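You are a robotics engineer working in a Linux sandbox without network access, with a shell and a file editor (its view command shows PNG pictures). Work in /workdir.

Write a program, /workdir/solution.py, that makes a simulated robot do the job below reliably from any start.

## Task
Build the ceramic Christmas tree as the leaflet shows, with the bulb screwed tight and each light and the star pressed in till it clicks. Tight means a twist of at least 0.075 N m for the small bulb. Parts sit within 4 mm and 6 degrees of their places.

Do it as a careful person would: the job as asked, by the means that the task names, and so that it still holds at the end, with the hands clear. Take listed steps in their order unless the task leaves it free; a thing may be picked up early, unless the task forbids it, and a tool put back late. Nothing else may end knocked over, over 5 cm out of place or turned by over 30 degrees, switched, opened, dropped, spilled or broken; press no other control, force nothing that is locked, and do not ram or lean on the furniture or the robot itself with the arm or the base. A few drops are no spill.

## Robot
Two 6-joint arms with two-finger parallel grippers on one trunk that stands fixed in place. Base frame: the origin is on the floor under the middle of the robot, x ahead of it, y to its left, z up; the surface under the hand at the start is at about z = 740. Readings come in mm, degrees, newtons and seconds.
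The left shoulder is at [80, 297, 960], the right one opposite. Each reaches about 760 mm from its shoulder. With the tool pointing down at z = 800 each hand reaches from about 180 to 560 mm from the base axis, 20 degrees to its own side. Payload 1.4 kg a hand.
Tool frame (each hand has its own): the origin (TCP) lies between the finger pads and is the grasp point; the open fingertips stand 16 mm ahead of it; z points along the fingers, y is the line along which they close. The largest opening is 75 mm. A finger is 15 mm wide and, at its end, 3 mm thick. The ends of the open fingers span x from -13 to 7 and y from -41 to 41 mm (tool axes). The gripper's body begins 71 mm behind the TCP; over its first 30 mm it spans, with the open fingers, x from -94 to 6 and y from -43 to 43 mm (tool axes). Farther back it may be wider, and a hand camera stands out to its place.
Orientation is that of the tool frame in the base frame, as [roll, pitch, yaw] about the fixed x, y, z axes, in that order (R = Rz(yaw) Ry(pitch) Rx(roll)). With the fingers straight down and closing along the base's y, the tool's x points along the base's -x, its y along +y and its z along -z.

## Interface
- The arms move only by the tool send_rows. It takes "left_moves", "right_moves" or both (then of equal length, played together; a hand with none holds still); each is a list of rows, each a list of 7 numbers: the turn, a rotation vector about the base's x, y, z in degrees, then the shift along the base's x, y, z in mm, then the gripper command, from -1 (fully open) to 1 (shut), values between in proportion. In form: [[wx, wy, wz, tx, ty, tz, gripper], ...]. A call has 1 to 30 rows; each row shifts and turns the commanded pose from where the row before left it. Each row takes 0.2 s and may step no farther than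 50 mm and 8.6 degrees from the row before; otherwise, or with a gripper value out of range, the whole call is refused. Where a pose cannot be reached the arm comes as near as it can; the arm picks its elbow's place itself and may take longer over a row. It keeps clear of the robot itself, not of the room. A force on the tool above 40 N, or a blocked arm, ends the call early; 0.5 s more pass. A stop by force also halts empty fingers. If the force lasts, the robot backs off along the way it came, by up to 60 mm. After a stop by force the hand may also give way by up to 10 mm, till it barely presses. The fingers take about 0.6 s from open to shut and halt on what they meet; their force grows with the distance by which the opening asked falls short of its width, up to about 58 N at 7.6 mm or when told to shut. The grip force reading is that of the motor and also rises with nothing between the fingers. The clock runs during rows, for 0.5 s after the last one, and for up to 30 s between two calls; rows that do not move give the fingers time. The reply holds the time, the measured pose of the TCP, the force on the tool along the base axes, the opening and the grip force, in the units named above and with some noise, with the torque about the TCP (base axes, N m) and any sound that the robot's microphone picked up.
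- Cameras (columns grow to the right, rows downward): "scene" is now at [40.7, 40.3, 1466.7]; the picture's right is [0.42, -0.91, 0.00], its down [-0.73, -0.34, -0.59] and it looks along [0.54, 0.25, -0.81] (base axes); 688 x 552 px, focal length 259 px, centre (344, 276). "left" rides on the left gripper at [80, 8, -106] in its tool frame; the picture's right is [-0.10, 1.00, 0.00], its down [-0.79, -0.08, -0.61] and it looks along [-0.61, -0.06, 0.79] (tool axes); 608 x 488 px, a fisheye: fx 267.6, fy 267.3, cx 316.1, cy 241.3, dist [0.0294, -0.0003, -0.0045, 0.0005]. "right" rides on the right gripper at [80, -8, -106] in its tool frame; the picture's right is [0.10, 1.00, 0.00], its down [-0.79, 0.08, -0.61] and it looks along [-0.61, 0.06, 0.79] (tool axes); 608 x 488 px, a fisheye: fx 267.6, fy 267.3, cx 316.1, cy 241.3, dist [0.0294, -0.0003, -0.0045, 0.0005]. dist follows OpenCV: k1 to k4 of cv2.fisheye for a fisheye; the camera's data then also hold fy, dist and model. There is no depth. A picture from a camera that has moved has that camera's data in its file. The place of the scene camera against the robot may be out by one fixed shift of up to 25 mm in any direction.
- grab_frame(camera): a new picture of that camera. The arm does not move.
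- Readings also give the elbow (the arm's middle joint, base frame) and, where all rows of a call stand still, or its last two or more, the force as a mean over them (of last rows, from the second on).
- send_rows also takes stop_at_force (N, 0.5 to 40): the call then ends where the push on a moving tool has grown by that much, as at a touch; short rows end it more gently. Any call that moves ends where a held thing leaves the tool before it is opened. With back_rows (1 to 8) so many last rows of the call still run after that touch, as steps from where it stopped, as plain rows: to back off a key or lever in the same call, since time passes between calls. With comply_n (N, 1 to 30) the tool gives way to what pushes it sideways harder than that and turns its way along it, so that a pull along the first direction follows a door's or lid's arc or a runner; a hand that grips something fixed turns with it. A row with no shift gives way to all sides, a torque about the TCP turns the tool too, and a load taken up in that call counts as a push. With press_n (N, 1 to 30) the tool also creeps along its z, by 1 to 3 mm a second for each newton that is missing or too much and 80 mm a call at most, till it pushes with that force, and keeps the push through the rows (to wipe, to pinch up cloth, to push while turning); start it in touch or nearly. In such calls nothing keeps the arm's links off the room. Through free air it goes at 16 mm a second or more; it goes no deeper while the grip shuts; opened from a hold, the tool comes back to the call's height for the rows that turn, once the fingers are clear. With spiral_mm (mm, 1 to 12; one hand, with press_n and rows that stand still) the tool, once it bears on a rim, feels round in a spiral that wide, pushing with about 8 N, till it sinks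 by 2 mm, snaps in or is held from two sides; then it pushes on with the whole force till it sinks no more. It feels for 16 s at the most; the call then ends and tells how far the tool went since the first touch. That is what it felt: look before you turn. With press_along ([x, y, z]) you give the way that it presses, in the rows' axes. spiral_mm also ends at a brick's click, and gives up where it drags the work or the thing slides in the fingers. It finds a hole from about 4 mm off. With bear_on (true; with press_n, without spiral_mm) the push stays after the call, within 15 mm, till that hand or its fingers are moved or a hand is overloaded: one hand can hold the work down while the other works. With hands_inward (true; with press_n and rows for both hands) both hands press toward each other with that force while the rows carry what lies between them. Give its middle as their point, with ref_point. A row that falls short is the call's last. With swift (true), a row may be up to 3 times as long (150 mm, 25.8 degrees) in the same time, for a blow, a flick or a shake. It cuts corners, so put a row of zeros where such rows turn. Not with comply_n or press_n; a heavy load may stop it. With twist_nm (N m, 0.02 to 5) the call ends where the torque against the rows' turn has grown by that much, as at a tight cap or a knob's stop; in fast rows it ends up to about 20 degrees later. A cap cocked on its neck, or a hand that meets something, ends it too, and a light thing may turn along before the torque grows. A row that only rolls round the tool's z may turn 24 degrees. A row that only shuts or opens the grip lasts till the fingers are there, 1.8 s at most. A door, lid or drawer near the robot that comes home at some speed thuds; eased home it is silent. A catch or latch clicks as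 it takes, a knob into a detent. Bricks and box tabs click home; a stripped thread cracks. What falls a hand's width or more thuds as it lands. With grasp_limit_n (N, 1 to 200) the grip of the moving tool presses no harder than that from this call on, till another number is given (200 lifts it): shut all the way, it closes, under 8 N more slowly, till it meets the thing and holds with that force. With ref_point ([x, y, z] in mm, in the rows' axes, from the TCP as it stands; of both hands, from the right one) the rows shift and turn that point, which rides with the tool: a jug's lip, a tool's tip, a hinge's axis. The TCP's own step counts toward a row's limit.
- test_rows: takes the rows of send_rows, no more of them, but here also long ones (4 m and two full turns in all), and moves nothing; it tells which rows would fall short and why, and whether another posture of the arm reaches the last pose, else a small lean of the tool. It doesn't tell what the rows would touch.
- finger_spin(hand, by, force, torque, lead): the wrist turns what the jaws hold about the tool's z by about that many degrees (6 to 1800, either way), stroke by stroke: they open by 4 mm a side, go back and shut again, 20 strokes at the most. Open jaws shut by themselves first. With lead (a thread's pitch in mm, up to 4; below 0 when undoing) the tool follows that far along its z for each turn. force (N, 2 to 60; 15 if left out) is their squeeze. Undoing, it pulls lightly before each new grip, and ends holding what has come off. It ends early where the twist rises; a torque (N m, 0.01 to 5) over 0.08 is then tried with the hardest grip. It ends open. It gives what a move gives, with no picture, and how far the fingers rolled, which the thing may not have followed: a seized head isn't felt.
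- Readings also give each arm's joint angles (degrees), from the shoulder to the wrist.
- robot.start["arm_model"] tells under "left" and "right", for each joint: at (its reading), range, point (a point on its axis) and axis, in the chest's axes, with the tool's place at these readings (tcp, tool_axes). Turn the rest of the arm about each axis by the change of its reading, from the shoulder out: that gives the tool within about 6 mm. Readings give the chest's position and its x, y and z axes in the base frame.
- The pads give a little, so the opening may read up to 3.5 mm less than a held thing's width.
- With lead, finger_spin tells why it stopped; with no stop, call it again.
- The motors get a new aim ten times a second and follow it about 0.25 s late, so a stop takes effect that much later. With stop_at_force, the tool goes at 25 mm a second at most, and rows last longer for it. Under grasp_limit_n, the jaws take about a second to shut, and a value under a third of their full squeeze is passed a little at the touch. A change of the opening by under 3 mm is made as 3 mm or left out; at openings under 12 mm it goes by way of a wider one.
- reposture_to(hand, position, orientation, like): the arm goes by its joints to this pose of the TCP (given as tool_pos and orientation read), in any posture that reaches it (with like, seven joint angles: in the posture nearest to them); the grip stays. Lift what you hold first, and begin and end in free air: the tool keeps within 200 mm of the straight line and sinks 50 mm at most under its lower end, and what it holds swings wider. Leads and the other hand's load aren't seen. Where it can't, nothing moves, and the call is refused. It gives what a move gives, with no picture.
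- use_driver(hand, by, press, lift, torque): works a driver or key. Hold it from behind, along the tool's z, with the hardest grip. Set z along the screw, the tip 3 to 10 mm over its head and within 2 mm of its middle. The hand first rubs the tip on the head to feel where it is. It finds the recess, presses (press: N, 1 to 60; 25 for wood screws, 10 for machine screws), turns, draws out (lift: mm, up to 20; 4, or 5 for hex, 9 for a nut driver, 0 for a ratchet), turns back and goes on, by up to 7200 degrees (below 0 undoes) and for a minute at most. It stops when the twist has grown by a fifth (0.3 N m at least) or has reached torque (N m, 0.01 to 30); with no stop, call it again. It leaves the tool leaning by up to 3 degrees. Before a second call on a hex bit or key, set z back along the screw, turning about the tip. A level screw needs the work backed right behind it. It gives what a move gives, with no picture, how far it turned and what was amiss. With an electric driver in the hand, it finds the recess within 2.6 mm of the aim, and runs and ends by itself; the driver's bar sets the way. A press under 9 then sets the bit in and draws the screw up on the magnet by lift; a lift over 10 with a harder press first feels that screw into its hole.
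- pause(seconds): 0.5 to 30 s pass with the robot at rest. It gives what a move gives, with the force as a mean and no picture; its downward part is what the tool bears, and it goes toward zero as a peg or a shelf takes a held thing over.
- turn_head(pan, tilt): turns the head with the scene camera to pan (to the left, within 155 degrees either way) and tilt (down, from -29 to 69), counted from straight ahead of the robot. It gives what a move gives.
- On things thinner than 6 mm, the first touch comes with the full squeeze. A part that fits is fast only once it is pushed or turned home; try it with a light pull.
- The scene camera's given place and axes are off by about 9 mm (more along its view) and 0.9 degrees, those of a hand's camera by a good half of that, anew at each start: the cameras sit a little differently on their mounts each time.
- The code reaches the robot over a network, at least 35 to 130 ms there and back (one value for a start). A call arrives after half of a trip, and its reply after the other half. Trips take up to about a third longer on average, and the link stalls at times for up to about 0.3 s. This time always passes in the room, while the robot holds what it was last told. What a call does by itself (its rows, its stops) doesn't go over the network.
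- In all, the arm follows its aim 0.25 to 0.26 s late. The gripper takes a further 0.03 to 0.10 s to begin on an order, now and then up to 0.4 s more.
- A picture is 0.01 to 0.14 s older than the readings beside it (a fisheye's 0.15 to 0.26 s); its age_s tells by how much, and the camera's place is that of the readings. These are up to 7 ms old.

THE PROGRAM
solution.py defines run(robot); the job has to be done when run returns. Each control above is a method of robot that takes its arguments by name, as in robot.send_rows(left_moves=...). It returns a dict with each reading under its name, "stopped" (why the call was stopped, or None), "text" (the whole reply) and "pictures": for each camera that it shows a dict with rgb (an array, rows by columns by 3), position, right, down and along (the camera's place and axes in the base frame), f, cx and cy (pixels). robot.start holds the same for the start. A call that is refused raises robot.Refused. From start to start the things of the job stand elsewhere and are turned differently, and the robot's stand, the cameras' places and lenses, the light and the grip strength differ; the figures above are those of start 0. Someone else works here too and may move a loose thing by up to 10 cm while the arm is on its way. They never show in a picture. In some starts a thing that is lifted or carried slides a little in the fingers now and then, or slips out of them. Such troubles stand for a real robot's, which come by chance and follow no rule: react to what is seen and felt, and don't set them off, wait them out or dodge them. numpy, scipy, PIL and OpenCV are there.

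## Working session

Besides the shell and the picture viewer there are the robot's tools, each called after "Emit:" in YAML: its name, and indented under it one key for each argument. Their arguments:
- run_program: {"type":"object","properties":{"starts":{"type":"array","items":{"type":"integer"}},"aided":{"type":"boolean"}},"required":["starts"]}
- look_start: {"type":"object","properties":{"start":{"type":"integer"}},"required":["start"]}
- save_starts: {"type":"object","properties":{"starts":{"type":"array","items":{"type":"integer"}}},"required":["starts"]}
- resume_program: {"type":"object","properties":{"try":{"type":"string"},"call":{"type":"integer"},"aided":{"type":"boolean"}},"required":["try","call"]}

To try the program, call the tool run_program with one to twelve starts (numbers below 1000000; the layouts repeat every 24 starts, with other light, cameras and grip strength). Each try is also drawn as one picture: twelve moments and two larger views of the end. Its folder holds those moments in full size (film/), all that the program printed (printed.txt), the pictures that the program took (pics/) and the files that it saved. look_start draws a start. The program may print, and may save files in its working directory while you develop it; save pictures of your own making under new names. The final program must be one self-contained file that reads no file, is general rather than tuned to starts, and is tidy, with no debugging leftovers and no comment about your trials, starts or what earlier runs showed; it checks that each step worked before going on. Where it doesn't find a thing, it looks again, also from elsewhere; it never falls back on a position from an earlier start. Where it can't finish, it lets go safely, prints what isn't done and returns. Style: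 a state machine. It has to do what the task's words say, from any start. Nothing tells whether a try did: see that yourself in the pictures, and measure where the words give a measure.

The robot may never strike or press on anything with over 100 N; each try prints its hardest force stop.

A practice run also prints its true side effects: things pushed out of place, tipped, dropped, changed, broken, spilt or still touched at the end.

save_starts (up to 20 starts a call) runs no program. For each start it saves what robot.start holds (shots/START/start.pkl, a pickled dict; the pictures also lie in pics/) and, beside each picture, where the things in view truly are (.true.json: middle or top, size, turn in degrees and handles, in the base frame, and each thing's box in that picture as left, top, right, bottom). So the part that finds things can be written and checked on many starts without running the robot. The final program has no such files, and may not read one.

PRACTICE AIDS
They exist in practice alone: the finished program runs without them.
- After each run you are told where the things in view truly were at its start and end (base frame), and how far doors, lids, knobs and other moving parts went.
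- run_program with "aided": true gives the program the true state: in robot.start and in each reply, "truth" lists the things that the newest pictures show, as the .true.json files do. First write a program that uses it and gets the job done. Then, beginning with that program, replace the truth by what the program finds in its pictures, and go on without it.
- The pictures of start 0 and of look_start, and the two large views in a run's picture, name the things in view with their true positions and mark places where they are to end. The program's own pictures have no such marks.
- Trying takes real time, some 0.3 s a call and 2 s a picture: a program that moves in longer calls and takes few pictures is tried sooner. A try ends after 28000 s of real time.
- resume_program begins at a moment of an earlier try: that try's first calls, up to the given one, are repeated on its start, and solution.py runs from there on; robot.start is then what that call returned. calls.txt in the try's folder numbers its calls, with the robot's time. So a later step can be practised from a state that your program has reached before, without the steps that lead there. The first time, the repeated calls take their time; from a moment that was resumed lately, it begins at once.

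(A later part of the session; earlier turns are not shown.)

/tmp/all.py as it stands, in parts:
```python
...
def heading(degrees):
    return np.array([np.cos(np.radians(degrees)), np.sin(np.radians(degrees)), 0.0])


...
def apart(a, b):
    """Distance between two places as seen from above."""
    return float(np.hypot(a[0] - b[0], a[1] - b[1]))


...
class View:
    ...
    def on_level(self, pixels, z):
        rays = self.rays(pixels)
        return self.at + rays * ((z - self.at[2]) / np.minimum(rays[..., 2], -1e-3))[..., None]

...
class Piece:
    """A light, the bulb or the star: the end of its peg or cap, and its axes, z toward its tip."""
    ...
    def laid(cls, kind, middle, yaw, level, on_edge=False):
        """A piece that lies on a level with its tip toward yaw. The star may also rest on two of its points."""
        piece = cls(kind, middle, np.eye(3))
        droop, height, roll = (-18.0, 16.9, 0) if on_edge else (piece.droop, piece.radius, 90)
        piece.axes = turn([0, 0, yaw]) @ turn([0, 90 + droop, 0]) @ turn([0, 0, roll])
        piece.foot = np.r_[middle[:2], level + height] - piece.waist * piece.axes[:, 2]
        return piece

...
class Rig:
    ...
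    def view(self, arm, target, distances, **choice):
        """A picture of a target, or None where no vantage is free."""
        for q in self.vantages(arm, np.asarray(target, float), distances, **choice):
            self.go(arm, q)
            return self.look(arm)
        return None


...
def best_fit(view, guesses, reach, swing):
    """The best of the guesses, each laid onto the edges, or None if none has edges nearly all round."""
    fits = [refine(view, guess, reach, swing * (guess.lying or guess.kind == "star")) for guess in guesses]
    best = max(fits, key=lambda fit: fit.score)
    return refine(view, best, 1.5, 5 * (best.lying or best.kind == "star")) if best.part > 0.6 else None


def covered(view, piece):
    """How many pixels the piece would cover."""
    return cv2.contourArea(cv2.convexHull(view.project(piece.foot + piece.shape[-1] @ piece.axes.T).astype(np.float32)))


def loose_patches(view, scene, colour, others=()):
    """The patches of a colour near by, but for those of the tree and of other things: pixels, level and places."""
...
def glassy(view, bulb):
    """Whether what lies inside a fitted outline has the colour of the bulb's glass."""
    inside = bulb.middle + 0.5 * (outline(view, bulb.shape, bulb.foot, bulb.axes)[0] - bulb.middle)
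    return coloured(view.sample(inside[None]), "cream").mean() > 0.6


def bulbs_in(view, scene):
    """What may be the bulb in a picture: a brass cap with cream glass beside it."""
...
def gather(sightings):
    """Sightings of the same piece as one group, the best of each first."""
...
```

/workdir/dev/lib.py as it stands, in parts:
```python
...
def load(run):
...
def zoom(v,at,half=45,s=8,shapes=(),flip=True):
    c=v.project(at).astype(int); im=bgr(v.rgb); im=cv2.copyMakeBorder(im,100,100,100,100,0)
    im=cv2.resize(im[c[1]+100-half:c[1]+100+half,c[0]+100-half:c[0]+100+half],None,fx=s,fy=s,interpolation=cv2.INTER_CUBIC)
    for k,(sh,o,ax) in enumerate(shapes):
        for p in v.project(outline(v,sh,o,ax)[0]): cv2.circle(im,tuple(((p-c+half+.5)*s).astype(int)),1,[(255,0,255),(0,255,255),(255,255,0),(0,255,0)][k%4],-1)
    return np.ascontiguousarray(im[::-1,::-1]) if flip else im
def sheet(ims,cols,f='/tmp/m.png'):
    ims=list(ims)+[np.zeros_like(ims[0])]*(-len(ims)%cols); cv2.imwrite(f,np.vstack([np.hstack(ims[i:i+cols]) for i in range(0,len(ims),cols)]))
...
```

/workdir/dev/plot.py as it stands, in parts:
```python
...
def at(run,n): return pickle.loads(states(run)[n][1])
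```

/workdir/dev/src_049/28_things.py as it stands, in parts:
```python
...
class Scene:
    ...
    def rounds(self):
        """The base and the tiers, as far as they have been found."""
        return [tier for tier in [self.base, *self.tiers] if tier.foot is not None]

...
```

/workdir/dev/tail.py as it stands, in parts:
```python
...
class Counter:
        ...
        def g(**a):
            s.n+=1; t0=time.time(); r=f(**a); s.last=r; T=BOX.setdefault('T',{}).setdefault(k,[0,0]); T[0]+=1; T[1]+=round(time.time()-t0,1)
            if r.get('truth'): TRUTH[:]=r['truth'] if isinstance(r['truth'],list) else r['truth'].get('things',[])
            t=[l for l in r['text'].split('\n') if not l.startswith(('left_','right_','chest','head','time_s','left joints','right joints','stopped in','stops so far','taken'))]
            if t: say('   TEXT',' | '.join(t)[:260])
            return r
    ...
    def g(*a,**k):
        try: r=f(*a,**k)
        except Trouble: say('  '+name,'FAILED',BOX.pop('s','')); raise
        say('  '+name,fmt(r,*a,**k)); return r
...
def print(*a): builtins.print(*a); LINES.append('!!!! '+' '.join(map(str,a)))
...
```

View /tmp/m.png

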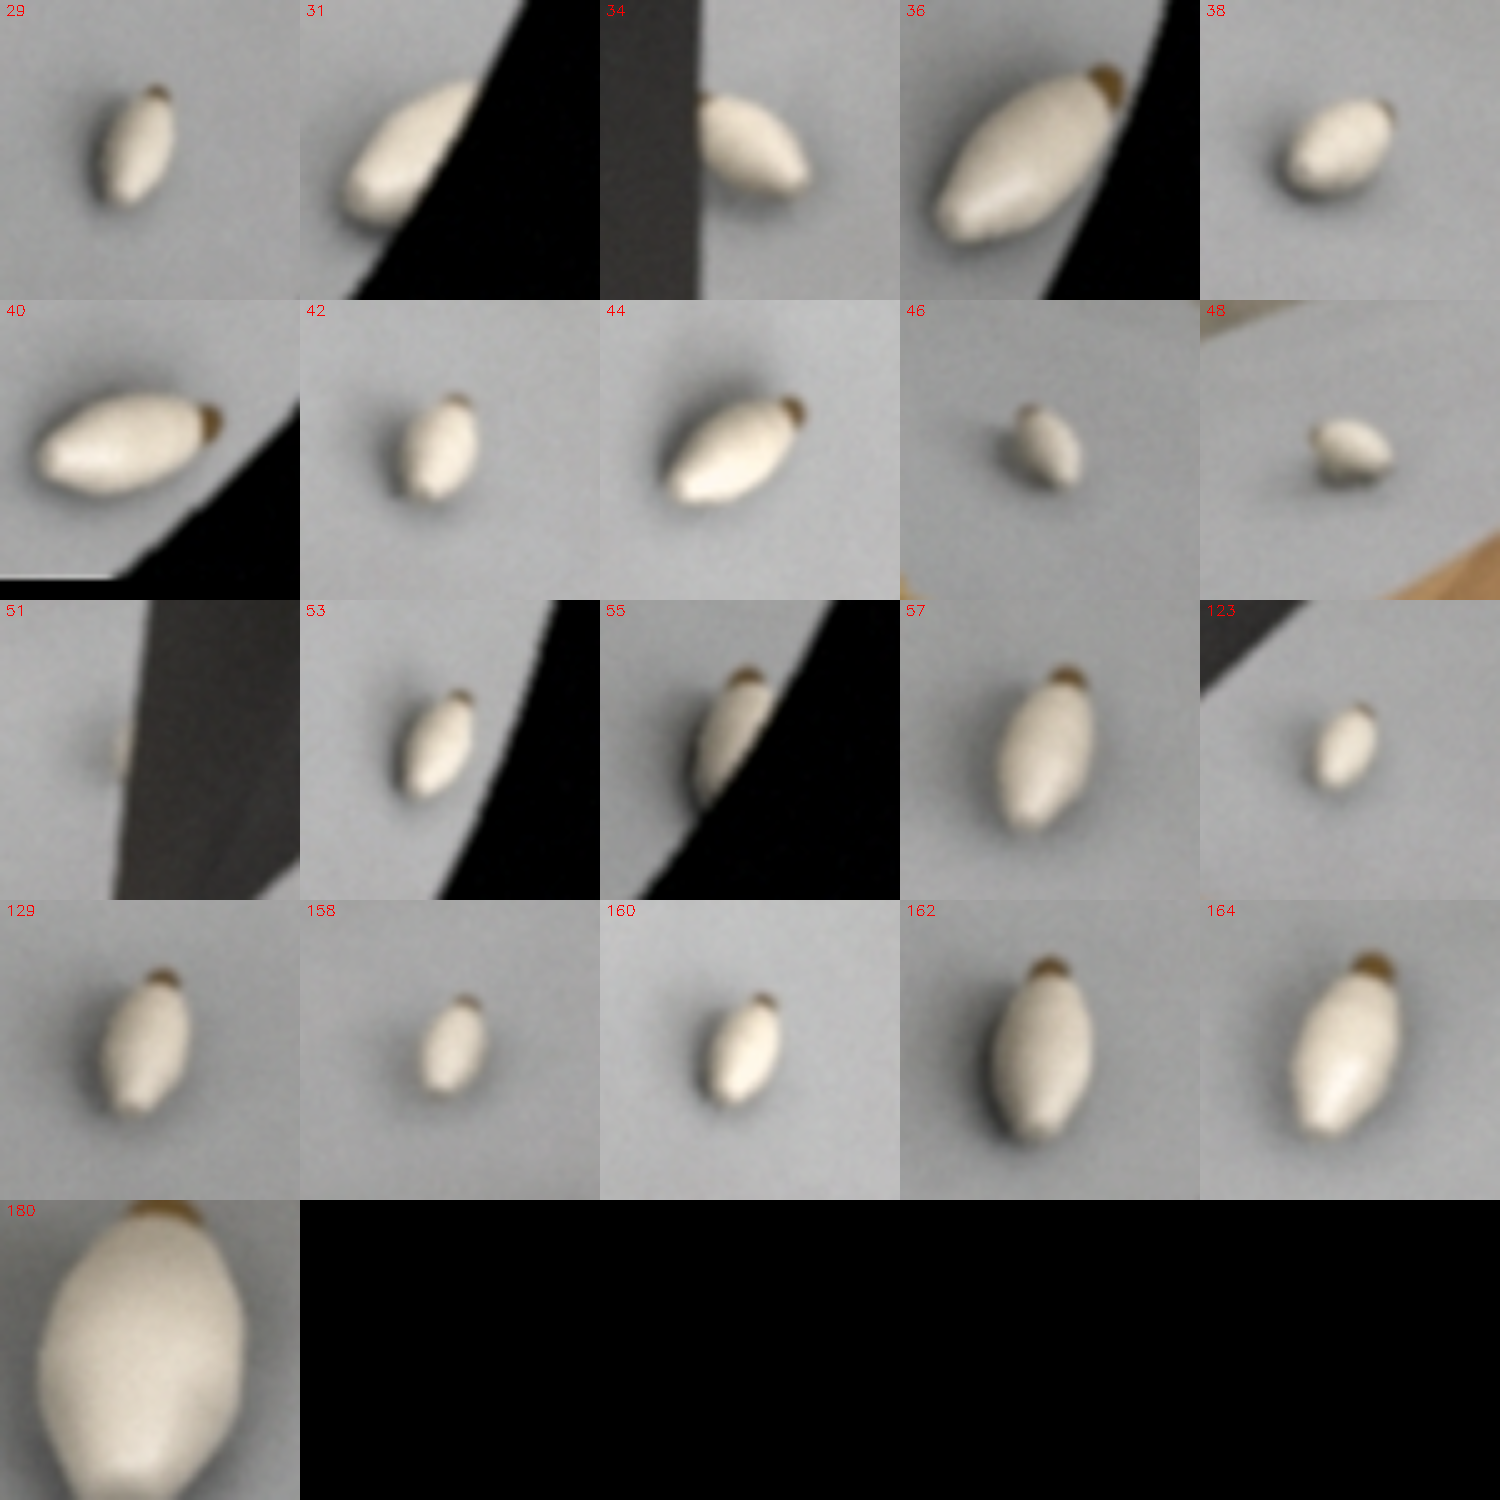

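```bash
cd /workdir/dev; cat src/25_view.py src/27_outline.py; sed -n 1,140p src/28_things.py
```

```text
# ---------------------------------------------------------------- pictures

class View:
    """One picture of a hand's fisheye camera, with the pose it was taken from."""

    def __init__(self, picture, arm):
        self.arm, self.rgb = arm, np.asarray(picture["rgb"], np.float32)
        self.focal = np.array([picture["f"], picture["fy"]], float)
        self.centre = np.array([picture["cx"], picture["cy"]], float)
        self.dist = np.array(picture["dist"], float)
        q = arm.inverse(arm.forward(arm.q)[0], picture_axes(picture) @ arm.lens_axes.T, arm.q)[0]
        self.bent = q + arm.bend(q, arm.drift) - YIELD * arm.effort()
        self.place()
        if arm.gains is None:
            arm.gains = white_balance(self)
        self.rgb = self.rgb * arm.gains

    def place(self, calibration=None):
        """Work out where tool and camera truly stood."""
        calibration = self.arm.calibration if calibration is None else calibration
        self.tool_at, self.tool_axes = self.arm.true_pose(self.bent, calibration)
        at, axes = self.arm.mount(calibration)
        self.at, self.axes = self.tool_at + self.tool_axes @ at, self.tool_axes @ axes

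    def stretch(self, angle):
        k, square = self.dist, angle * angle
        return 1 + square * (k[0] + square * (k[1] + square * (k[2] + square * k[3])))

    def project(self, points):
        local = (np.asarray(points, float) - self.at) @ self.axes
        radius = np.hypot(local[..., 0], local[..., 1])
        angle = np.minimum(np.arctan2(radius, local[..., 2]), 1.6)
        scale = angle * self.stretch(angle) / np.maximum(radius, 1e-9)
        return local[..., :2] * scale[..., None] * self.focal + self.centre

    def rays(self, pixels):
        flat = (np.asarray(pixels, float) - self.centre) / self.focal
        radius = np.linalg.norm(flat, axis=-1)
        angle = radius
        for _ in range(5):
            angle = radius / self.stretch(angle)
        scale = np.sin(angle) / np.maximum(radius, 1e-9)
        return np.concatenate([flat * scale[..., None], np.cos(angle)[..., None]], -1) @ self.axes.T

    def on_level(self, pixels, z):
        rays = self.rays(pixels)
        return self.at + rays * ((z - self.at[2]) / np.minimum(rays[..., 2], -1e-3))[..., None]

    def sample(self, points):
        """Colours seen at an array (rows by columns) of points."""
        pixels = self.project(points).astype(np.float32)
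        return cv2.remap(self.rgb, pixels[..., 0], pixels[..., 1], cv2.INTER_LINEAR)

    def plan(self, middle, reach, step):
        """The level through middle as seen from above, and the point under each of its pixels."""
        span = np.arange(-reach, reach + step / 2, step)
        points = np.stack([*np.meshgrid(span, span, indexing="ij"), np.zeros((len(span),) * 2)], -1) + middle
        return self.sample(points), points


def white_balance(view):
    """Gains that make the table a neutral grey."""
    patch = view.plan(np.array([480.0, 130.0, TABLE]), 180, 5)[0].reshape(-1, 3)
    level = patch.mean(1)
    grey = patch[(level > 90) & (level < 245) & (np.ptp(patch, axis=1) < 0.3 * level)]
    white = np.median(grey, 0) if len(grey) > 100 else np.ones(3)
    return (white.mean() / white).astype(np.float32)


def disc(radius, step, inner=0.0, sector=None):
    """Averaging kernel over a disc, a ring or a sixth of a ring."""
    half = int(np.ceil(radius / step))
    x, y = np.mgrid[-half:half + 1, -half:half + 1] * step
    r = np.hypot(x, y)
    weight = np.clip((radius - r) / step + 0.5, 0, 1) * np.clip((r - inner) / step + 0.5 + (inner == 0), 0, 1)
    if sector is not None:
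        weight = weight * (np.abs(wrap(np.degrees(np.arctan2(y, x)) - 60 * sector)) <= 30)
    return (weight / weight.sum()).astype(np.float32)


def peaks(score, points, least, apart):
    """Places of a map's local maxima, to a fraction of a pixel, strongest first."""
    top = (score >= cv2.dilate(score, np.ones((apart, apart), np.uint8))) & (score > least)
    top[:1], top[-1:], top[:, :1], top[:, -1:] = False, False, False, False
    found = []
    for i, j in sorted(zip(*np.nonzero(top)), key=lambda ij: -score[ij]):
        place = points[i, j].copy()
        for a, b in ((1, 0), (0, 1)):
            low, mid, high = score[i - a, j - b], score[i, j], score[i + a, j + b]
            place += (points[i + a, j + b] - points[i, j]) * 0.5 * (high - low) / max(2 * mid - low - high, 1e-6)
        found.append(place)
    return np.array(found).reshape(-1, 3)


# ---------------------------------------------------------------- outlines

def lathe(*profiles):
    """A round shape as convex pieces, each from a list of (distance along z, radius)."""
    angles = np.arange(32) * np.pi / 16
    return [np.array([(r * np.cos(a), r * np.sin(a), s) for s, r in profile for a in angles]) for profile in profiles]


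def star_point(angle):
    """One of the star's five points as a convex piece. The star's plane is that of x and z."""
    corners = [(0, 0), (angle - 36, 9.2), (angle, 20.5), (angle + 36, 9.2)]
    return np.array([(r * heading(a)[1], y, 36 + r * heading(a)[0]) for a, r in corners for y in (-3.5, 3.5)])


PEG = [(0, 2.0), (0.7, 2.45), (12, 2.45)]
LIGHT_BODY = [(11.5, 5.6), (14, 5.85), (23, 5.85), (26, 5.45), (29, 4.85), (32, 4.15), (35, 3.05), (38, 1.7), (40, 0.5)]
BULB_CAP = [(0, 4.6), (1, 5.5), (11, 5.5)]
BULB_GLASS = [(11, 7.0), (16, 9.2), (22, 10.7), (28, 11), (34, 10.4), (40, 8.6), (46, 6), (50, 3.8), (51, 2)]
STAR_NECK = [(11.5, 5.3), (28, 3.4)]
SOCKET = lathe([(-12.6, 7.3), (0, 7.3)])
WELL = lathe([(0, 20.3)])
SOCKET_HOLE = lathe([(-0.6, 2.9)])


def tint(rgb, colour):
    """How much of a colour each pixel holds."""
    red, green, blue = np.moveaxis(rgb, -1, 0)
    if colour == "red":
        return np.maximum(red - 1.45 * np.maximum(green, blue), 0)
    if colour == "yellow":
        return np.maximum(np.minimum(red, green) - blue - 0.9 * np.abs(red - green), 0)
    if colour == "gold":
        return np.maximum(np.minimum(red, green) - blue, 0)
    if colour == "blue":
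        return np.maximum(blue - np.maximum(red, green), 0)
    if colour == "green":
        return np.maximum(green - np.maximum(red, blue), 0)
    if colour == "cream":
        return np.minimum(blue + 3 * (red - blue), 3 * blue - red)
    return rgb.min(-1) * (1 if colour == "white" else -1)


def outline(view, shape, origin, axes=np.eye(3)):
    """Points on the outline of a shape in a picture, and the outward direction at each of them."""
    pieces = []
    for piece in shape:
        points = origin + piece @ axes.T
        hull = points[cv2.convexHull(view.project(points).astype(np.float32), returnPoints=False)[:, 0]]
        pieces.append((hull, view.project(hull)))
    samples, normals = [], []
    for hull, pixels in pieces:
        sides = np.roll(pixels, -1, 0) - pixels
        lengths = np.hypot(*sides.T) + 1e-9
        ends = np.cumsum(lengths)
        along = np.linspace(0, ends[-1], int(np.clip(ends[-1] / 1.5, 12, 90)), endpoint=False)
        k = np.searchsorted(ends, along)
        points = hull[k] + (np.roll(hull, -1, 0) - hull)[k] * (1 - (ends[k] - along) / lengths[k])[:, None]
        free = [all(cv2.pointPolygonTest(other.astype(np.float32), tuple(map(float, pixel)), True) < -0.3
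                    for _, other in pieces if other is not pixels) for pixel in view.project(points)]
        samples.append(points[free])
        normals.append((sides[k, ::-1] * [1, -1] / lengths[k, None])[free])
    return np.concatenate(samples), np.concatenate(normals)


def fit_edges(view, colour, points, normals, moves, rounds=4):
    """Shift an outline onto the edges of a colour by a blend of moves, each given at its full size.

    Returns the share of each move, the mean strength of the edges and the part of the outline that has one.
    """
    pixels = view.project(points)
    flows = [(view.project(points + move) - view.project(points - move)) / 2 for move in moves]
    flows = np.array([*flows, normals])
    spans = np.linalg.norm(flows, axis=2).max(1)
    size = np.array(view.rgb.shape[1::-1])
    low = np.clip(pixels.min(0) - 1.5 * spans.sum() - 8, 0, size - 8).astype(int)
    high = np.clip(pixels.max(0) + 1.5 * spans.sum() + 8, low + 8, size).astype(int)
    image = tint(view.rgb[low[1]:high[1], low[0]:high[0]], colour)
    best, size = np.zeros(len(flows)), np.ones(len(flows))
    for _ in range(rounds):
        counts = np.clip(np.ceil(size * spans / 1.3), 2, (12, 12, 5)[len(moves) - 1]).astype(int)
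        counts[-1] = 1
        smooth = cv2.GaussianBlur(image, (0, 0), np.clip(0.7 * (size * spans / counts).max(), 0.7, 3))
        axes = [np.linspace(-s, s, 2 * n + 1) for s, n in zip(size, counts)]
        grid = best + np.stack(np.meshgrid(*axes), -1).reshape(-1, len(flows))
        at = (pixels - low + np.tensordot(grid, flows, 1)).astype(np.float32)
        slope = -sum(cv2.remap(cv2.Scharr(smooth, -1, 1 - k, k, scale=1 / 32), at[..., 0], at[..., 1],
                               cv2.INTER_CUBIC) * normals[:, k] for k in range(2))
        score = (slope / np.sqrt(np.abs(slope) + 3)).mean(1)
        best, size, edges = grid[score.argmax()], 0.8 * size / np.maximum(counts, 2), slope[score.argmax()]
    return best[:-1], score.max(), (edges > 2.0).mean()


def sight(view, colour, shape, origin, reach, axes=np.eye(3), bare=np.inf):
    """Find a shape within reach of origin, across the line of sight. Returns its place and the edges' part.

    Only the lowest bare mm of the shape need to be in view.
    """
    across = frame_along(origin - view.at)[:, :2].T * reach
    points, normals = outline(view, shape, origin, axes)
    shown = (points - origin) @ axes[:, 2] < bare
    shares, _, part = fit_edges(view, colour, points[shown], normals[shown], across)
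    return origin + shares @ across, part


def sight_held(view, piece, origin, axes, hinge):
    """Find a whole held piece, which may have slid or swung about a hinge. Returns its foot and its lean."""
    origin = sight(view, piece.colour, piece.whole, origin, 14, axes)[0]
    across, middle = frame_along(origin - view.at)[:, :2].T * 3, origin + piece.waist * axes[:, 2]
    points, normals = outline(view, piece.whole, origin, axes)
    moves = np.broadcast_arrays(points, *across, np.cross(np.radians(20) * hinge, points - middle))[1:]
    shares = fit_edges(view, piece.colour, points, normals, moves)[0]
    spin = turn(20 * shares[2] * hinge)
    return middle + shares[:2] @ across + spin @ (origin - middle), spin @ axes


def sight_end(view, piece, origin, axes, reaches):
    """Find a held piece's lower end. A fit close by goes before one farther off, which may be of a thing behind."""
    for reach in reaches:
        place, part = sight(view, piece.end_colour, piece.end, origin, reach, axes, 12 if piece.kind == "bulb" else 9)
        if part > 0.6 and apart(place, origin) < reach:
            break
    return place, part


def crossing(first, a, second, b):
    """Where the bearings of two sighted places cross, at the height that the first view gives."""
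    u, v = a - first.at, b - second.at
    return first.at + u * np.linalg.solve(np.array([u[:2], -v[:2]]).T, (second.at - first.at)[:2])[0]


# ---------------------------------------------------------------- things

BOARD_TOP = 758.4
BOARD_HOLES = np.array([(40.0 * i, -34.0 * j, 0.0) for i in range(3) for j in range(6 - i)])
BOARD_MIDDLE, BOARD_HALF = np.array([55.0, -84.0, 0.0]), np.array([85.0, 105.0])
STAR_HOLE = np.array([120.0, -34.0, 0.0])
PEG_LENGTH = 11.5
COLOURS = ("red", "yellow", "blue")
NAMES = {"bulb": "bulb", "star": "star", **{colour: colour + " light" for colour in COLOURS}}


def on_board(board, points):
    """Points given from the board's first hole, in the base frame. A board is x, y and its turn."""
    return np.asarray(points, float) @ turn([0, 0, board[2]]).T + [board[0], board[1], BOARD_TOP]


def level_at(board, place, inset=0.0):
    """Height of what a thing lies on at a place: the board or the table."""
    local = (place - on_board(board, BOARD_MIDDLE)) @ turn([0, 0, board[2]])
    return BOARD_TOP if np.all(np.abs(local[:2]) < BOARD_HALF - inset) else TABLE


class Piece:
    """A light, the bulb or the star: the end of its peg or cap, and its axes, z toward its tip."""

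    def __init__(self, kind, foot, axes):
        self.kind, self.foot, self.axes = kind, np.array(foot, float), axes
        self.view, self.score, self.part, self.quality = None, 0.0, 0.0, 0.0
        self.whole, self.end, self.length, self.radius, self.waist, self.droop = FORMS.get(kind, FORMS["light"])
        self.colour, self.end_colour = {"bulb": ("cream", "gold"), "star": ("yellow",) * 2}.get(kind, (kind,) * 2)
        self.name, self.shape, self.weight = NAMES[kind], self.whole, 0.0

    @classmethod
    def laid(cls, kind, middle, yaw, level, on_edge=False):
        """A piece that lies on a level with its tip toward yaw. The star may also rest on two of its points."""
        piece = cls(kind, middle, np.eye(3))
        droop, height, roll = (-18.0, 16.9, 0) if on_edge else (piece.droop, piece.radius, 90)
        piece.axes = turn([0, 0, yaw]) @ turn([0, 90 + droop, 0]) @ turn([0, 0, roll])
        piece.foot = np.r_[middle[:2], level + height] - piece.waist * piece.axes[:, 2]
        return piece

    @classmethod
    def stood(cls, kind, mouth, yaw=0.0):
        """A piece that stands in a hole, which hides its peg."""
        piece = cls(kind, mouth - PEG_LENGTH * UP, turn([0, 0, yaw]))
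        piece.shape = piece.whole[1:]
        return piece

    def lie_as(self, other):
        self.foot, self.axes, self.shape = other.foot, other.axes, other.shape

    @property
    def middle(self):
        return self.foot + self.waist * self.axes[:, 2]

    @property
    def lying(self):
        return bool(self.axes[2, 2] < 0.5)

    @property
    def yaw(self):
        return bearing(self.axes[:, 2 if self.lying else 0])

    @property
    def width(self):
        """Its size between the fingers: a star that lies flat is taken by two of its points."""
        return 39.0 if self.kind == "star" and abs(self.axes[2, 1]) > 0.5 else 2 * self.radius

    def grasp(self, yaw, pitch, slide=0.0):
        """Pose of the tool that takes it, slide mm toward its tip. Where it lies, the fingers go down to its level."""
        rotation, middle = attitude(yaw, pitch), self.middle + slide * self.axes[:, 2]
        if not self.lying:
            return middle - rotation @ ([0, 0, 10] if self.kind == "star" else [0.5, 0, 14]), rotation
        position = middle - rotation @ [np.clip(pitch / 5, 0, 6), 0, 16]
        position[2] = self.middle[2] - self.radius - (FINGER[:, :3] @ rotation[2] - FINGER[:, 3]).min()
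        return position + 0.8 * (pitch < -20 and middle[2] > BOARD_TOP) * UP, rotation

    def bulk(self):
        """Balls that cover it, in its own axes."""
        if self.kind == "star":
            return balls(((0, 0, 3, 3), (0, 0, 52, 5), 7), ((-16, 0, 41, 5), (16, 0, 41, 5), 5),
                         ((-10, 0, 23, 5), (10, 0, 23, 5), 2))
        return balls(((0, 0, 2, self.radius / 2), (0, 0, self.waist - 5, self.radius), 4),
                     ((0, 0, self.waist, self.radius), (0, 0, self.length - 3, self.radius / 2), 5))


# Shape, shape of the lower end, length, radius, where the fingers take it, and how far its tip hangs when it lies.
FORMS = {"light": (lathe(PEG, LIGHT_BODY), lathe(PEG, [*LIGHT_BODY[:2], (17, 5.85)]), 40.0, 5.85, 19.5, 0.0),
         "bulb": (lathe(BULB_GLASS), lathe(BULB_CAP), 51.0, 11.0, 26.0, 4.0),
         "star": (lathe(PEG, STAR_NECK) + [star_point(72 * k) for k in range(5)], lathe(PEG, STAR_NECK),
                  56.5, 3.5, 37.0, 2.0)}


class Tier:
    """The base or a tier of the tree: the middle of its foot and its axes, x toward its first socket."""

    def __init__(self, name, colour, count, ring, mouth, height, collar, shoulder, seat, weight):
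        self.kind, self.name, self.colour, self.count, self.ring, self.mouth = "tier", name, colour, count, ring, mouth
        self.height, self.collar, self.shoulder, self.seat, self.weight = height, collar, shoulder, seat, weight
        self.foot, self.axes, self.level, self.stacked, self.filled = None, np.eye(3), TABLE, False, []
        self.width = 2 * collar

    @property
    def yaw(self):
        return bearing(self.axes[:, 0])

    @property
    def middle(self):
        """Where the fingers take it."""
        return self.foot + UP * (self.height - (2 if self.collar > 10 else 5))

    @property
    def berth(self):
        """The opening with which fingers come to it and leave it where it stands in the tree."""
        return min(75, self.width + 35)

    @property
    def clearance(self):
        """From how high it has to come down on its seat: the lowest tier passes over the bulb."""
        return 75 if self.colour == COLOURS[0] else 42

    def grasp(self, yaw, pitch, slide=0.0):
        """Pose of the tool that takes it, slide mm higher. Fingers that reach far out take it with their ends."""
        rotation = attitude(yaw, pitch)
        return self.middle + slide * UP - rotation @ (PAD + [0, 0, 4 * (pitch > 70) + 3 * (pitch > 78)]), rotation

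    def at(self, place, sockets=1):
        """A copy that stands in the tree at a place with all its lights; with more sockets it covers any turn."""
        ghost = copy.copy(self)
        ghost.foot, ghost.count = np.r_[place[:2], self.seat], self.count * sockets
        ghost.filled = range(ghost.count)
        return ghost

    def mouths(self):
        """Mouths of the sockets, in its own axes."""
        return np.array([self.ring * heading(360 * k / self.count) + self.mouth * UP for k in range(self.count)])

    def socket(self, number):
```

```bash
cd /workdir/dev; cat > t.py <<'E'
from plot import *
import time
def glasses_in(view, scene):
    found = []
    for pixels, level, _ in loose_patches(view, scene, "cream"):
        middle = view.on_level(pixels.mean(0), level + 11)
        guesses = [Piece.laid("bulb", middle - 3 * heading(yaw), yaw, level) for yaw in range(0, 360, 30)]
        if 0.5 < len(pixels) / covered(view, guesses[0]) < 1.6:
            found.append(best_fit(view, guesses, 5, 20))
    return [bulb for bulb in found if bulb is not None and bulb.part > 0.85 and glassy(view, bulb)]
for run in sorted(glob.glob('/workdir/runs/049_*'))+sorted(glob.glob('/workdir/runs/048_*')):
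    run=os.path.basename(run); b,V,S=load(run)
    n=min(k for k in S if k!='end' and S[k][0]=='choose'); sc=at(run,n).scene
    vs=[V[i] for i,e in enumerate(V.entries) if e['n']<=n+1][-10:]
    t=time.time(); A=gather([p for v in vs for p in bulbs_in(v,sc)]); G=gather([p for v in vs for p in glasses_in(v,sc)])
    print(run,round(time.time()-t,1),'cap',[(len(g),g[0].middle[:2].round().tolist(),round(g[0].yaw)) for g in A],'glass',[(g[0].middle[:2].round().tolist(),[round(p.yaw) for p in g],round(g[0].part,2)) for g in G])
E
python3 t.py
```

```text
Traceback (most recent call last):
  File "/workdir/dev/t.py", line 13, in <module>
    n=min(k for k in S if k!='end' and S[k][0]=='choose'); sc=at(run,n).scene
ValueError: min() iterable argument is empty
```

```bash
cd /workdir/dev; sed -i "s/n=min(k for k in S if k!='end' and S\[k\]\[0\]=='choose')/n=sorted(k for k in S if k!='end')[1]/" t.py; python3 t.py
```

```text
049_start224 1.6 cap [(3, [317.0, -135.0], -44)] glass [([317.0, -135.0], [-44, -44], np.float64(1.0)), ([712.0, 548.0], [177, 30], np.float64(1.0)), ([739.0, 602.0], [8], np.float64(1.0)), ([757.0, 515.0], [19, 35], np.float64(1.0))]
049_start225 1.5 cap [] glass [([655.0, -311.0], [169, -34], np.float64(1.0)), ([467.0, 381.0], [-10, 34], np.float64(1.0)), ([637.0, 523.0], [55, -178, -4, 24], np.float64(1.0)), ([694.0, 492.0], [38, 19], np.float64(1.0)), ([674.0, 567.0], [7, 0], np.float64(1.0)), ([523.0, 395.0], [-1], np.float64(0.9))]
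049_start226 1.6 cap [(3, [287.0, 82.0], -147)] glass [([390.0, 503.0], [-123, -121, -127], np.float64(1.0)), ([287.0, 82.0], [-147, -146, -150], np.float64(1.0)), ([658.0, 707.0], [29, 48], np.float64(1.0)), ([677.0, 643.0], [6, 36], np.float64(0.98)), ([737.0, 665.0], [-13, 42], np.float64(1.0)), ([461.0, 359.0], [13], np.float64(0.88))]
049_start227 1.3 cap [(3, [531.0, -192.0], 151)] glass [([531.0, -192.0], [151, -28, 149], np.float64(1.0)), ([524.0, 612.0], [6], np.float64(0.88))]
049_start228 1.3 cap [(2, [399.0, -207.0], 53)] glass [([399.0, -207.0], [53, 52], np.float64(1.0))]
049_start229 2.1 cap [(3, [515.0, 139.0], -111)] glass [([515.0, 139.0], [-111, 68, -111, -110, -113, -118], np.float64(1.0)), ([546.0, 548.0], [26, -6], np.float64(1.0)), ([545.0, 396.0], [25], np.float64(1.0))]
049_start230 1.8 cap [(1, [302.0, -161.0], -84)] glass [([302.0, -160.0], [-84], np.float64(1.0)), ([641.0, 709.0], [36, 27], np.float64(1.0)), ([682.0, 656.0], [25, 49], np.float64(1.0)), ([534.0, 559.0], [1], np.float64(0.88)), ([736.0, 710.0], [176], np.float64(0.92))]
049_start231 2.0 cap [(1, [346.0, -212.0], 38)] glass [([346.0, -212.0], [37], np.float64(1.0)), ([653.0, 618.0], [45, 23, 10, 55], np.float64(1.0)), ([466.0, 517.0], [50, 27], np.float64(1.0)), ([623.0, 661.0], [22, 29], np.float64(1.0)), ([670.0, 705.0], [25], np.float64(0.92)), ([410.0, 331.0], [87], np.float64(1.0)), ([707.0, 661.0], [180], np.float64(0.97)), ([465.0, 458.0], [-34], np.float64(0.9))]
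049_start232 1.3 cap [(2, [251.0, -101.0], -11)] glass [([251.0, -101.0], [-11, -12], np.float64(1.0)), ([505.0, 244.0], [-60], np.float64(0.92)), ([517.0, 472.0], [-17], np.float64(0.95)), ([549.0, 624.0], [17], np.float64(0.92)), ([516.0, 323.0], [8], np.float64(0.92)), ([553.0, 559.0], [-12], np.float64(0.9))]
049_start233 1.5 cap [(2, [278.0, -54.0], 94)] glass [([278.0, -54.0], [94, 89, 92], np.float64(1.0)), ([649.0, 681.0], [28, 50], np.float64(0.98)), ([607.0, 728.0], [31], np.float64(1.0))]
049_start234 1.4 cap [(2, [271.0, -145.0], -30)] glass [([270.0, -145.0], [-30, -28], np.float64(1.0)), ([664.0, 603.0], [35, 13, 9], np.float64(1.0)), ([639.0, 658.0], [38, 40, 23], np.float64(0.94)), ([484.0, 448.0], [-19, -3], np.float64(0.92))]
049_start235 1.8 cap [(2, [310.0, -81.0], -155)] glass [([310.0, -81.0], [-156, -156, -153], np.float64(1.0)), ([659.0, 581.0], [6, 26, 8], np.float64(1.0)), ([675.0, 523.0], [30, -1], np.float64(0.95)), ([577.0, 254.0], [62], np.float64(1.0)), ([491.0, 257.0], [53], np.float64(1.0)), ([496.0, 400.0], [-1], np.float64(0.86))]
048_start212 0.9 cap [(2, [643.0, -68.0], 146)] glass [([643.0, -68.0], [145, 145, 152], np.float64(1.0)), ([460.0, 584.0], [54], np.float64(1.0))]
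048_start213 1.6 cap [(2, [534.0, -264.0], -170)] glass [([534.0, -264.0], [-171, -169], np.float64(1.0)), ([566.0, 266.0], [61], np.float64(1.0)), ([587.0, 570.0], [27, -2], np.float64(1.0)), ([625.0, 495.0], [59], np.float64(0.93)), ([569.0, 506.0], [4], np.float64(0.9)), ([499.0, 418.0], [1], np.float64(0.85))]
048_start214 1.1 cap [(3, [451.0, 179.0], -65)] glass [([451.0, 179.0], [-66, -57], np.float64(1.0))]
048_start215 1.3 cap [(1, [327.0, -248.0], 42)] glass [([327.0, -248.0], [42], np.float64(1.0)), ([691.0, 467.0], [39], np.float64(1.0)), ([646.0, 535.0], [2, 23], np.float64(1.0))]
048_start216 1.6 cap [(3, [285.0, -20.0], -74)] glass [([285.0, -20.0], [-74, -73, -64], np.float64(1.0)), ([597.0, 672.0], [25], np.float64(1.0))]
048_start217 2.1 cap [(3, [327.0, 146.0], 80)] glass [([327.0, 146.0], [81, 71], np.float64(1.0)), ([659.0, 620.0], [40], np.float64(0.97)), ([598.0, 619.0], [11, 32], np.float64(1.0)), ([604.0, 684.0], [22], np.float64(1.0)), ([671.0, 452.0], [48], np.float64(0.92))]
048_start218 1.9 cap [(3, [304.0, -51.0], -109)] glass [([304.0, -51.0], [-109, -109, -117], np.float64(1.0)), ([732.0, 687.0], [26, 42], np.float64(1.0)), ([685.0, 769.0], [39], np.float64(1.0)), ([525.0, 536.0], [-4], np.float64(0.98)), ([669.0, 705.0], [34], np.float64(0.95)), ([550.0, 390.0], [25], np.float64(1.0)), ([664.0, 490.0], [39], np.float64(0.95))]
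048_start219 1.4 cap [(3, [285.0, -105.0], -166)] glass [([285.0, -105.0], [-166, -165, -164], np.float64(1.0)), ([677.0, 536.0], [25], np.float64(0.95))]
048_start220 1.6 cap [(1, [301.0, -161.0], 177)] glass [([301.0, -161.0], [178], np.float64(1.0)), ([486.0, 776.0], [38], np.float64(1.0)), ([425.0, 498.0], [54], np.float64(1.0)), ([555.0, 590.0], [33], np.float64(0.9))]
048_start221 1.6 cap [(1, [285.0, -140.0], 88)] glass [([285.0, -140.0], [88], np.float64(1.0)), ([638.0, 518.0], [35, -7, -5, 22], np.float64(0.98)), ([703.0, 522.0], [25], np.float64(1.0)), ([631.0, 578.0], [7, 39], np.float64(1.0))]
048_start222 1.7 cap [(4, [431.0, 112.0], -86), (3, [263.0, -507.0], 166)] glass [([432.0, 114.0], [-84, -87, -84, -80, -94], np.float64(1.0))]
048_start223 1.5 cap [(2, [531.0, -182.0], -129)] glass [([530.0, -182.0], [-129, -127, -126], np.float64(1.0)), ([535.0, 601.0], [22], np.float64(0.98)), ([537.0, 666.0], [24], np.float64(0.86))]
```

```bash
cd /workdir/dev; cat > t2.py <<'E'
from plot import *
run='048_start222'; b,V,S=load(run)
n=sorted(k for k in S if k!='end')[1]; sc=at(run,n).scene
vs=[V[i] for i,e in enumerate(V.entries) if e['n']<=n+1][-10:]
ims=[]
for v in vs:
    for p in bulbs_in(v,sc):
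        print(v.n,p.middle,p.part,p.score,np.linalg.norm(p.middle-v.at)); ims.append(zoom(v,p.middle,50,3,[(p.shape,p.foot,p.axes)]))
sheet(ims,4)
E
python3 t2.py
```

```text
51 [ 263.23 -507.05  751.  ] 0.8070175438596491 3.773111354000433 375.94601801118705
51 [ 263.04 -507.02  751.  ] 0.8103448275862069 3.8150466673140886 375.9108645836485
51 [ 263.68 -507.14  751.  ] 0.7719298245614035 3.7524689402471934 376.04626648385226
53 [430.61 114.51 751.  ] 1.0 5.451000926847909 397.989339982771
60 [430.98 112.36 751.  ] 1.0 5.421542938231852 387.59858737491265
62 [431.06 109.11 751.  ] 1.0 5.3090800389505235 464.64711434822175
70 [432.95 111.97 751.  ] 0.8840579710144928 4.185788230290408 288.3407417090072
```

View /tmp/m.png

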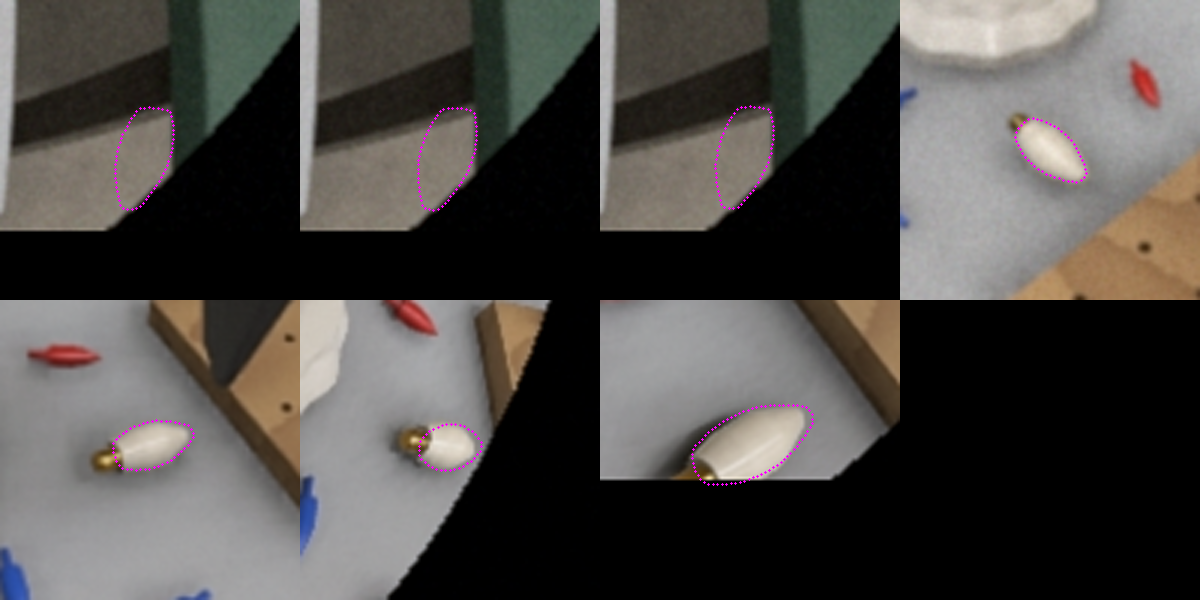

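```bash
cd /workdir/dev; cat > t.py <<'E'
from plot import *
import time
def glasses_in(view, scene):
    found = []
    for pixels, level, _ in loose_patches(view, scene, "cream"):
        middle = view.on_level(pixels.mean(0), level + 11)
        guesses = [Piece.laid("bulb", middle - 3 * heading(yaw), yaw, level) for yaw in range(0, 360, 30)]
        if 0.5 < len(pixels) / covered(view, guesses[0]) < 1.6:
            found.append(best_fit(view, guesses, 5, 20))
    return [bulb for bulb in found if bulb is not None and bulb.part > 0.85 and glassy(view, bulb)]
for run in sorted(glob.glob('/workdir/runs/049_*'))+sorted(glob.glob('/workdir/runs/048_*'))+sorted(glob.glob('/workdir/runs/047_*')):
    run=os.path.basename(run)
    try: b,V,S=load(run)
    except Exception as e: print(run,e); continue
    n=sorted(k for k in S if k!='end')[1]; sc=at(run,n).scene
    vs=[V[i] for i,e in enumerate(V.entries) if e['n']<=n+1][-10:]
    A=gather([p for v in vs for p in bulbs_in(v,sc)]); G=gather([p for v in vs for p in glasses_in(v,sc)])
    B=max(A,key=len)[0].middle if A else np.array([655,-311,0])
    d=lambda p:round(min(apart(p.middle,t.foot)-t.ring for t in sc.rounds()))
    print(run,[(len(g),round(g[0].part,2)) for g in A],'true',[max(d(p) for p in g) for g in G if apart(g[0].middle,B)<20],'false',[max(d(p) for p in g) for g in G if apart(g[0].middle,B)>=20])
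E
python3 t.py; sed -n 140,261p src/28_things.py
```

```text
049_start224 [(3, np.float64(1.0))] true [299] false [-4, 0, -3]
049_start225 [] true [366] false [-2, -1, -5, 0, -4]
049_start226 [(3, np.float64(1.0))] true [84] false [-1, 1, -5, 5, -2]
049_start227 [(3, np.float64(1.0))] true [262] false [-3]
049_start228 [(2, np.float64(1.0))] true [354] false []
049_start229 [(3, np.float64(1.0))] true [74] false [1, -10]
049_start230 [(1, np.float64(1.0))] true [330] false [-4, -3, 0, 8]
049_start231 [(1, np.float64(1.0))] true [335] false [-1, -7, -6, 8, -9, 7, -9]
049_start232 [(2, np.float64(1.0))] true [289] false [-11, -7, -4, -5, -6]
049_start233 [(2, np.float64(1.0))] true [317] false [-3, -6]
049_start234 [(2, np.float64(1.0))] true [270] false [-3, 0, 2]
049_start235 [(2, np.float64(1.0))] true [167] false [1, -3, -5, -11, -5]
048_start212 [(2, np.float64(1.0))] true [255] false [-8]
048_start213 [(2, np.float64(1.0))] true [273] false [-8, 2, -9, -8, -3]
048_start214 [(3, np.float64(1.0))] true [95] false []
048_start215 [(1, np.float64(1.0))] true [323] false [-6, 2]
048_start216 [(3, np.float64(1.0))] true [249] false [-2]
048_start217 [(3, np.float64(1.0))] true [96] false [-2, -7, -5, 8]
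048_start218 [(3, np.float64(1.0))] true [321] false [2, 1, -5, -8, -8, 3]
048_start219 [(3, np.float64(1.0))] true [235] false [-6]
048_start220 [(1, np.float64(1.0))] true [466] false [-6, -9, 12]
048_start221 [(1, np.float64(1.0))] true [295] false [-3, 3, -2]
048_start222 [(4, np.float64(1.0)), (3, np.float64(0.81))] true [74] false []
048_start223 [(2, np.float64(1.0))] true [271] false [-8, -3]
047_start200 [(3, np.float64(1.0))] true [299] false [-3, 0, -4]
047_start201 [] true [367] false [6, -8, -10, 0, -2, -2]
047_start202 [(3, np.float64(1.0))] true [84] false [-2, -4, -6, 2]
047_start203 [(1, np.float64(1.0))] true [262] false [-1, -3]
047_start204 [(2, np.float64(1.0))] true [356] false [-8, -1, -3, 5]
047_start205 [(3, np.float64(1.0))] true [73] false [2, -7, -1]
047_start206 [(2, np.float64(1.0))] true [330] false [-5, -4, 0, -3, 3, -1, 8]
047_start207 [(1, np.float64(1.0))] true [336] false [-7, 12, 0, -7, -4, 9, -8]
047_start208 [(2, np.float64(1.0))] true [289] false [-8, -7, -5, -4, -7, -12, 2]
047_start209 [(3, np.float64(1.0))] true [318] false [-2, -2]
047_start210 [(2, np.float64(1.0))] true [269] false [-4, -2, -3, -2]
047_start211 [(3, np.float64(1.0))] true [167] false [-5, -5, -7, -5]
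    def socket(self, number):
        """Where the mouth of a socket lies."""
        return self.foot + self.axes @ self.mouths()[number]

    def fittings(self):
        """Balls that cover the sockets and the lights in them, in its own axes."""
        rows = [[*(mouth + rise * UP), radius] for k, mouth in enumerate(self.mouths())
                for rise, radius in [(-6, 9)] + [(4, 6), (12, 6), (19, 5), (25, 3.5)] * (k in self.filled)]
        return np.array(rows).reshape(-1, 4)

    def bulk(self):
        rim = [[*((self.ring - 18) * heading(a) + 12 * UP), 12] for a in range(0, 360, 20)]
        return np.vstack([rim, [0, 0, 15, 15], self.fittings()])

    def distance(self, points):
        """About how far points lie from its body and collar."""
        r, z = np.hypot(*(points - self.foot)[:, :2].T), points[:, 2] - self.foot[2]
        wide, narrow, low, high = self.ring - 6, self.shoulder, 24, self.height - (13 if self.collar > 10 else 22)
        slope = ((r - wide) * (high - low) + (z - low) * (wide - narrow)) / np.hypot(high - low, wide - narrow)
        body = np.maximum(np.maximum(r - wide, z - high), slope)
        return np.maximum(np.minimum(body, np.maximum(r - self.collar, z - self.height)), -z)


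class Scene:
    """What is known to stand on the table."""

    def __init__(self):
        self.board, self.board_was, self.leaflet, self.extent, self.pieces = None, None, None, None, []
        self.base = Tier("base", None, 0, 78.0, 0.0, 47.0, 27.0, 52.0, TABLE, 10.0)
        self.tiers = [Tier("large tier", "red", 6, 89.0, 23.2, 72.0, 25.0, 39.0, 775.0, 4.3),
                      Tier("middle tier", "yellow", 5, 67.0, 22.7, 66.0, 17.0, 31.0, 833.0, 2.5),
                      Tier("small tier", "blue", 4, 46.5, 21.4, 82.0, 9.3, 14.0, 885.0, 1.5)]
        self.fitted, self.failures = [], []

    @property
    def top(self):
        """The topmost tier of the tree so far, or the base."""
        return [self.base, *[tier for tier in self.tiers if tier.stacked]][-1]

    @property
    def next_tier(self):
        return next(tier for tier in self.tiers if not tier.stacked)

    @property
    def parts(self):
        """How many parts have been put on the base."""
        return len(self.fitted) + sum(tier.stacked + len(tier.filled) for tier in self.tiers)

    def rounds(self):
        """The base and the tiers, as far as they have been found."""
        return [tier for tier in [self.base, *self.tiers] if tier.foot is not None]

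    def loose(self, *kinds):
        return [piece for piece in self.pieces if piece.kind in kinds]

    def carry_along(self, tier):
        """The whole tree stands where this part of it does."""
        for thing in [self.base, *[tier for tier in self.tiers if tier.stacked], *self.fitted]:
            thing.foot[:2] = tier.foot[:2]

    def obstacles(self, *without):
        things = [t for t in self.rounds() + self.pieces + self.fitted * (self.base not in without) if t not in without]
        boxes = STAND + [self.leaflet] * (self.leaflet is not None)
        if self.extent is None:
            return Obstacles(things, boxes + [UNSEEN])
        return Obstacles(things, boxes + [Box(on_board(self.board, BOARD_MIDDLE), self.board[2], BOARD_HALF)])

    def places(self):
        """Level places to lay a piece on, among where things were seen: first the board, unless that has crept far."""
        places = list(on_board(self.board, [(x, y, 0) for x in (10, 55, 100) for y in (-150, -105, -60, -20)]))
        (near, right), (_, left) = self.extent
        table = [np.array([x, y, TABLE]) for x in np.arange(near + 20, 600, 45) for y in np.arange(right, left, 45)]
        table = [place for place in table if level_at(self.board, place, -35) == TABLE]
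        table.sort(key=lambda place: apart(place, places[1]))
        crept = apart(on_board(self.board, BOARD_MIDDLE), on_board(self.board_was, BOARD_MIDDLE))
        return places + table if crept < 25 else table + places


class Box(collections.namedtuple("Box", "top yaw half lean", defaults=[0.0])):
    """A box that stands on the floor: the middle of its top, its turn, half its sides, and how it leans back."""

    def distance(self, points):
        local = (points - self.top) @ turn([0, 0, self.yaw])
        local[..., 0] -= self.lean * (points[..., 2] - TABLE)
        beyond = np.concatenate([np.abs(local[..., :2]) - self.half, local[..., 2:]], -1)
        return np.linalg.norm(np.maximum(beyond, 0), axis=-1) + np.minimum(beyond.max(-1), 0)


STAND = [Box((0, 0, 925), 0, (135, 350)), Box((0, 0, 885), 0, (178, 450))]
UNSEEN = Box((500, 200, 825), 0, (400, 700))


class Obstacles:
    """Things to keep clear of, and the balls of the other arm."""

    def __init__(self, things, boxes, arm=NO_BALLS):
        self.things, self.boxes, self.arm = things, boxes, arm
        self.tiers = [t for t in things if isinstance(t, Tier)]
        self.balls = np.vstack([NO_BALLS] + [placed(t.fittings() if t in self.tiers else t.bulk(), t.foot, t.axes)
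                                             for t in things])

    def plus(self, things=(), arm=NO_BALLS):
        return Obstacles([*self.things, *things], self.boxes, arm)

    def room(self, body):
        """The least distance between the given balls and anything else."""
        points = body[:, :3]
        distance = points[:, 2] - TABLE
        for solid in self.boxes + self.tiers:
            distance = np.minimum(distance, solid.distance(points))
        return min((distance - body[:, 3]).min(), between(body, self.balls), between_arms(body, self.arm))


def between(first, second):
    """The least distance between two sets of balls."""
    return (cdist(first[:, :3], second[:, :3]) - first[:, 3:] - second[:, 3]).min(initial=1000.0)


def between_arms(first, second):
    """The same for two arms, less the wide berth that wrists and forearms are given."""
    berth = np.maximum.outer(*[np.interp(body[:, 3], (43, 48), (0, 65)) for body in (first, second)])
    return (cdist(first[:, :3], second[:, :3]) - first[:, 3:] - second[:, 3] - berth).min(initial=1000.0)
```

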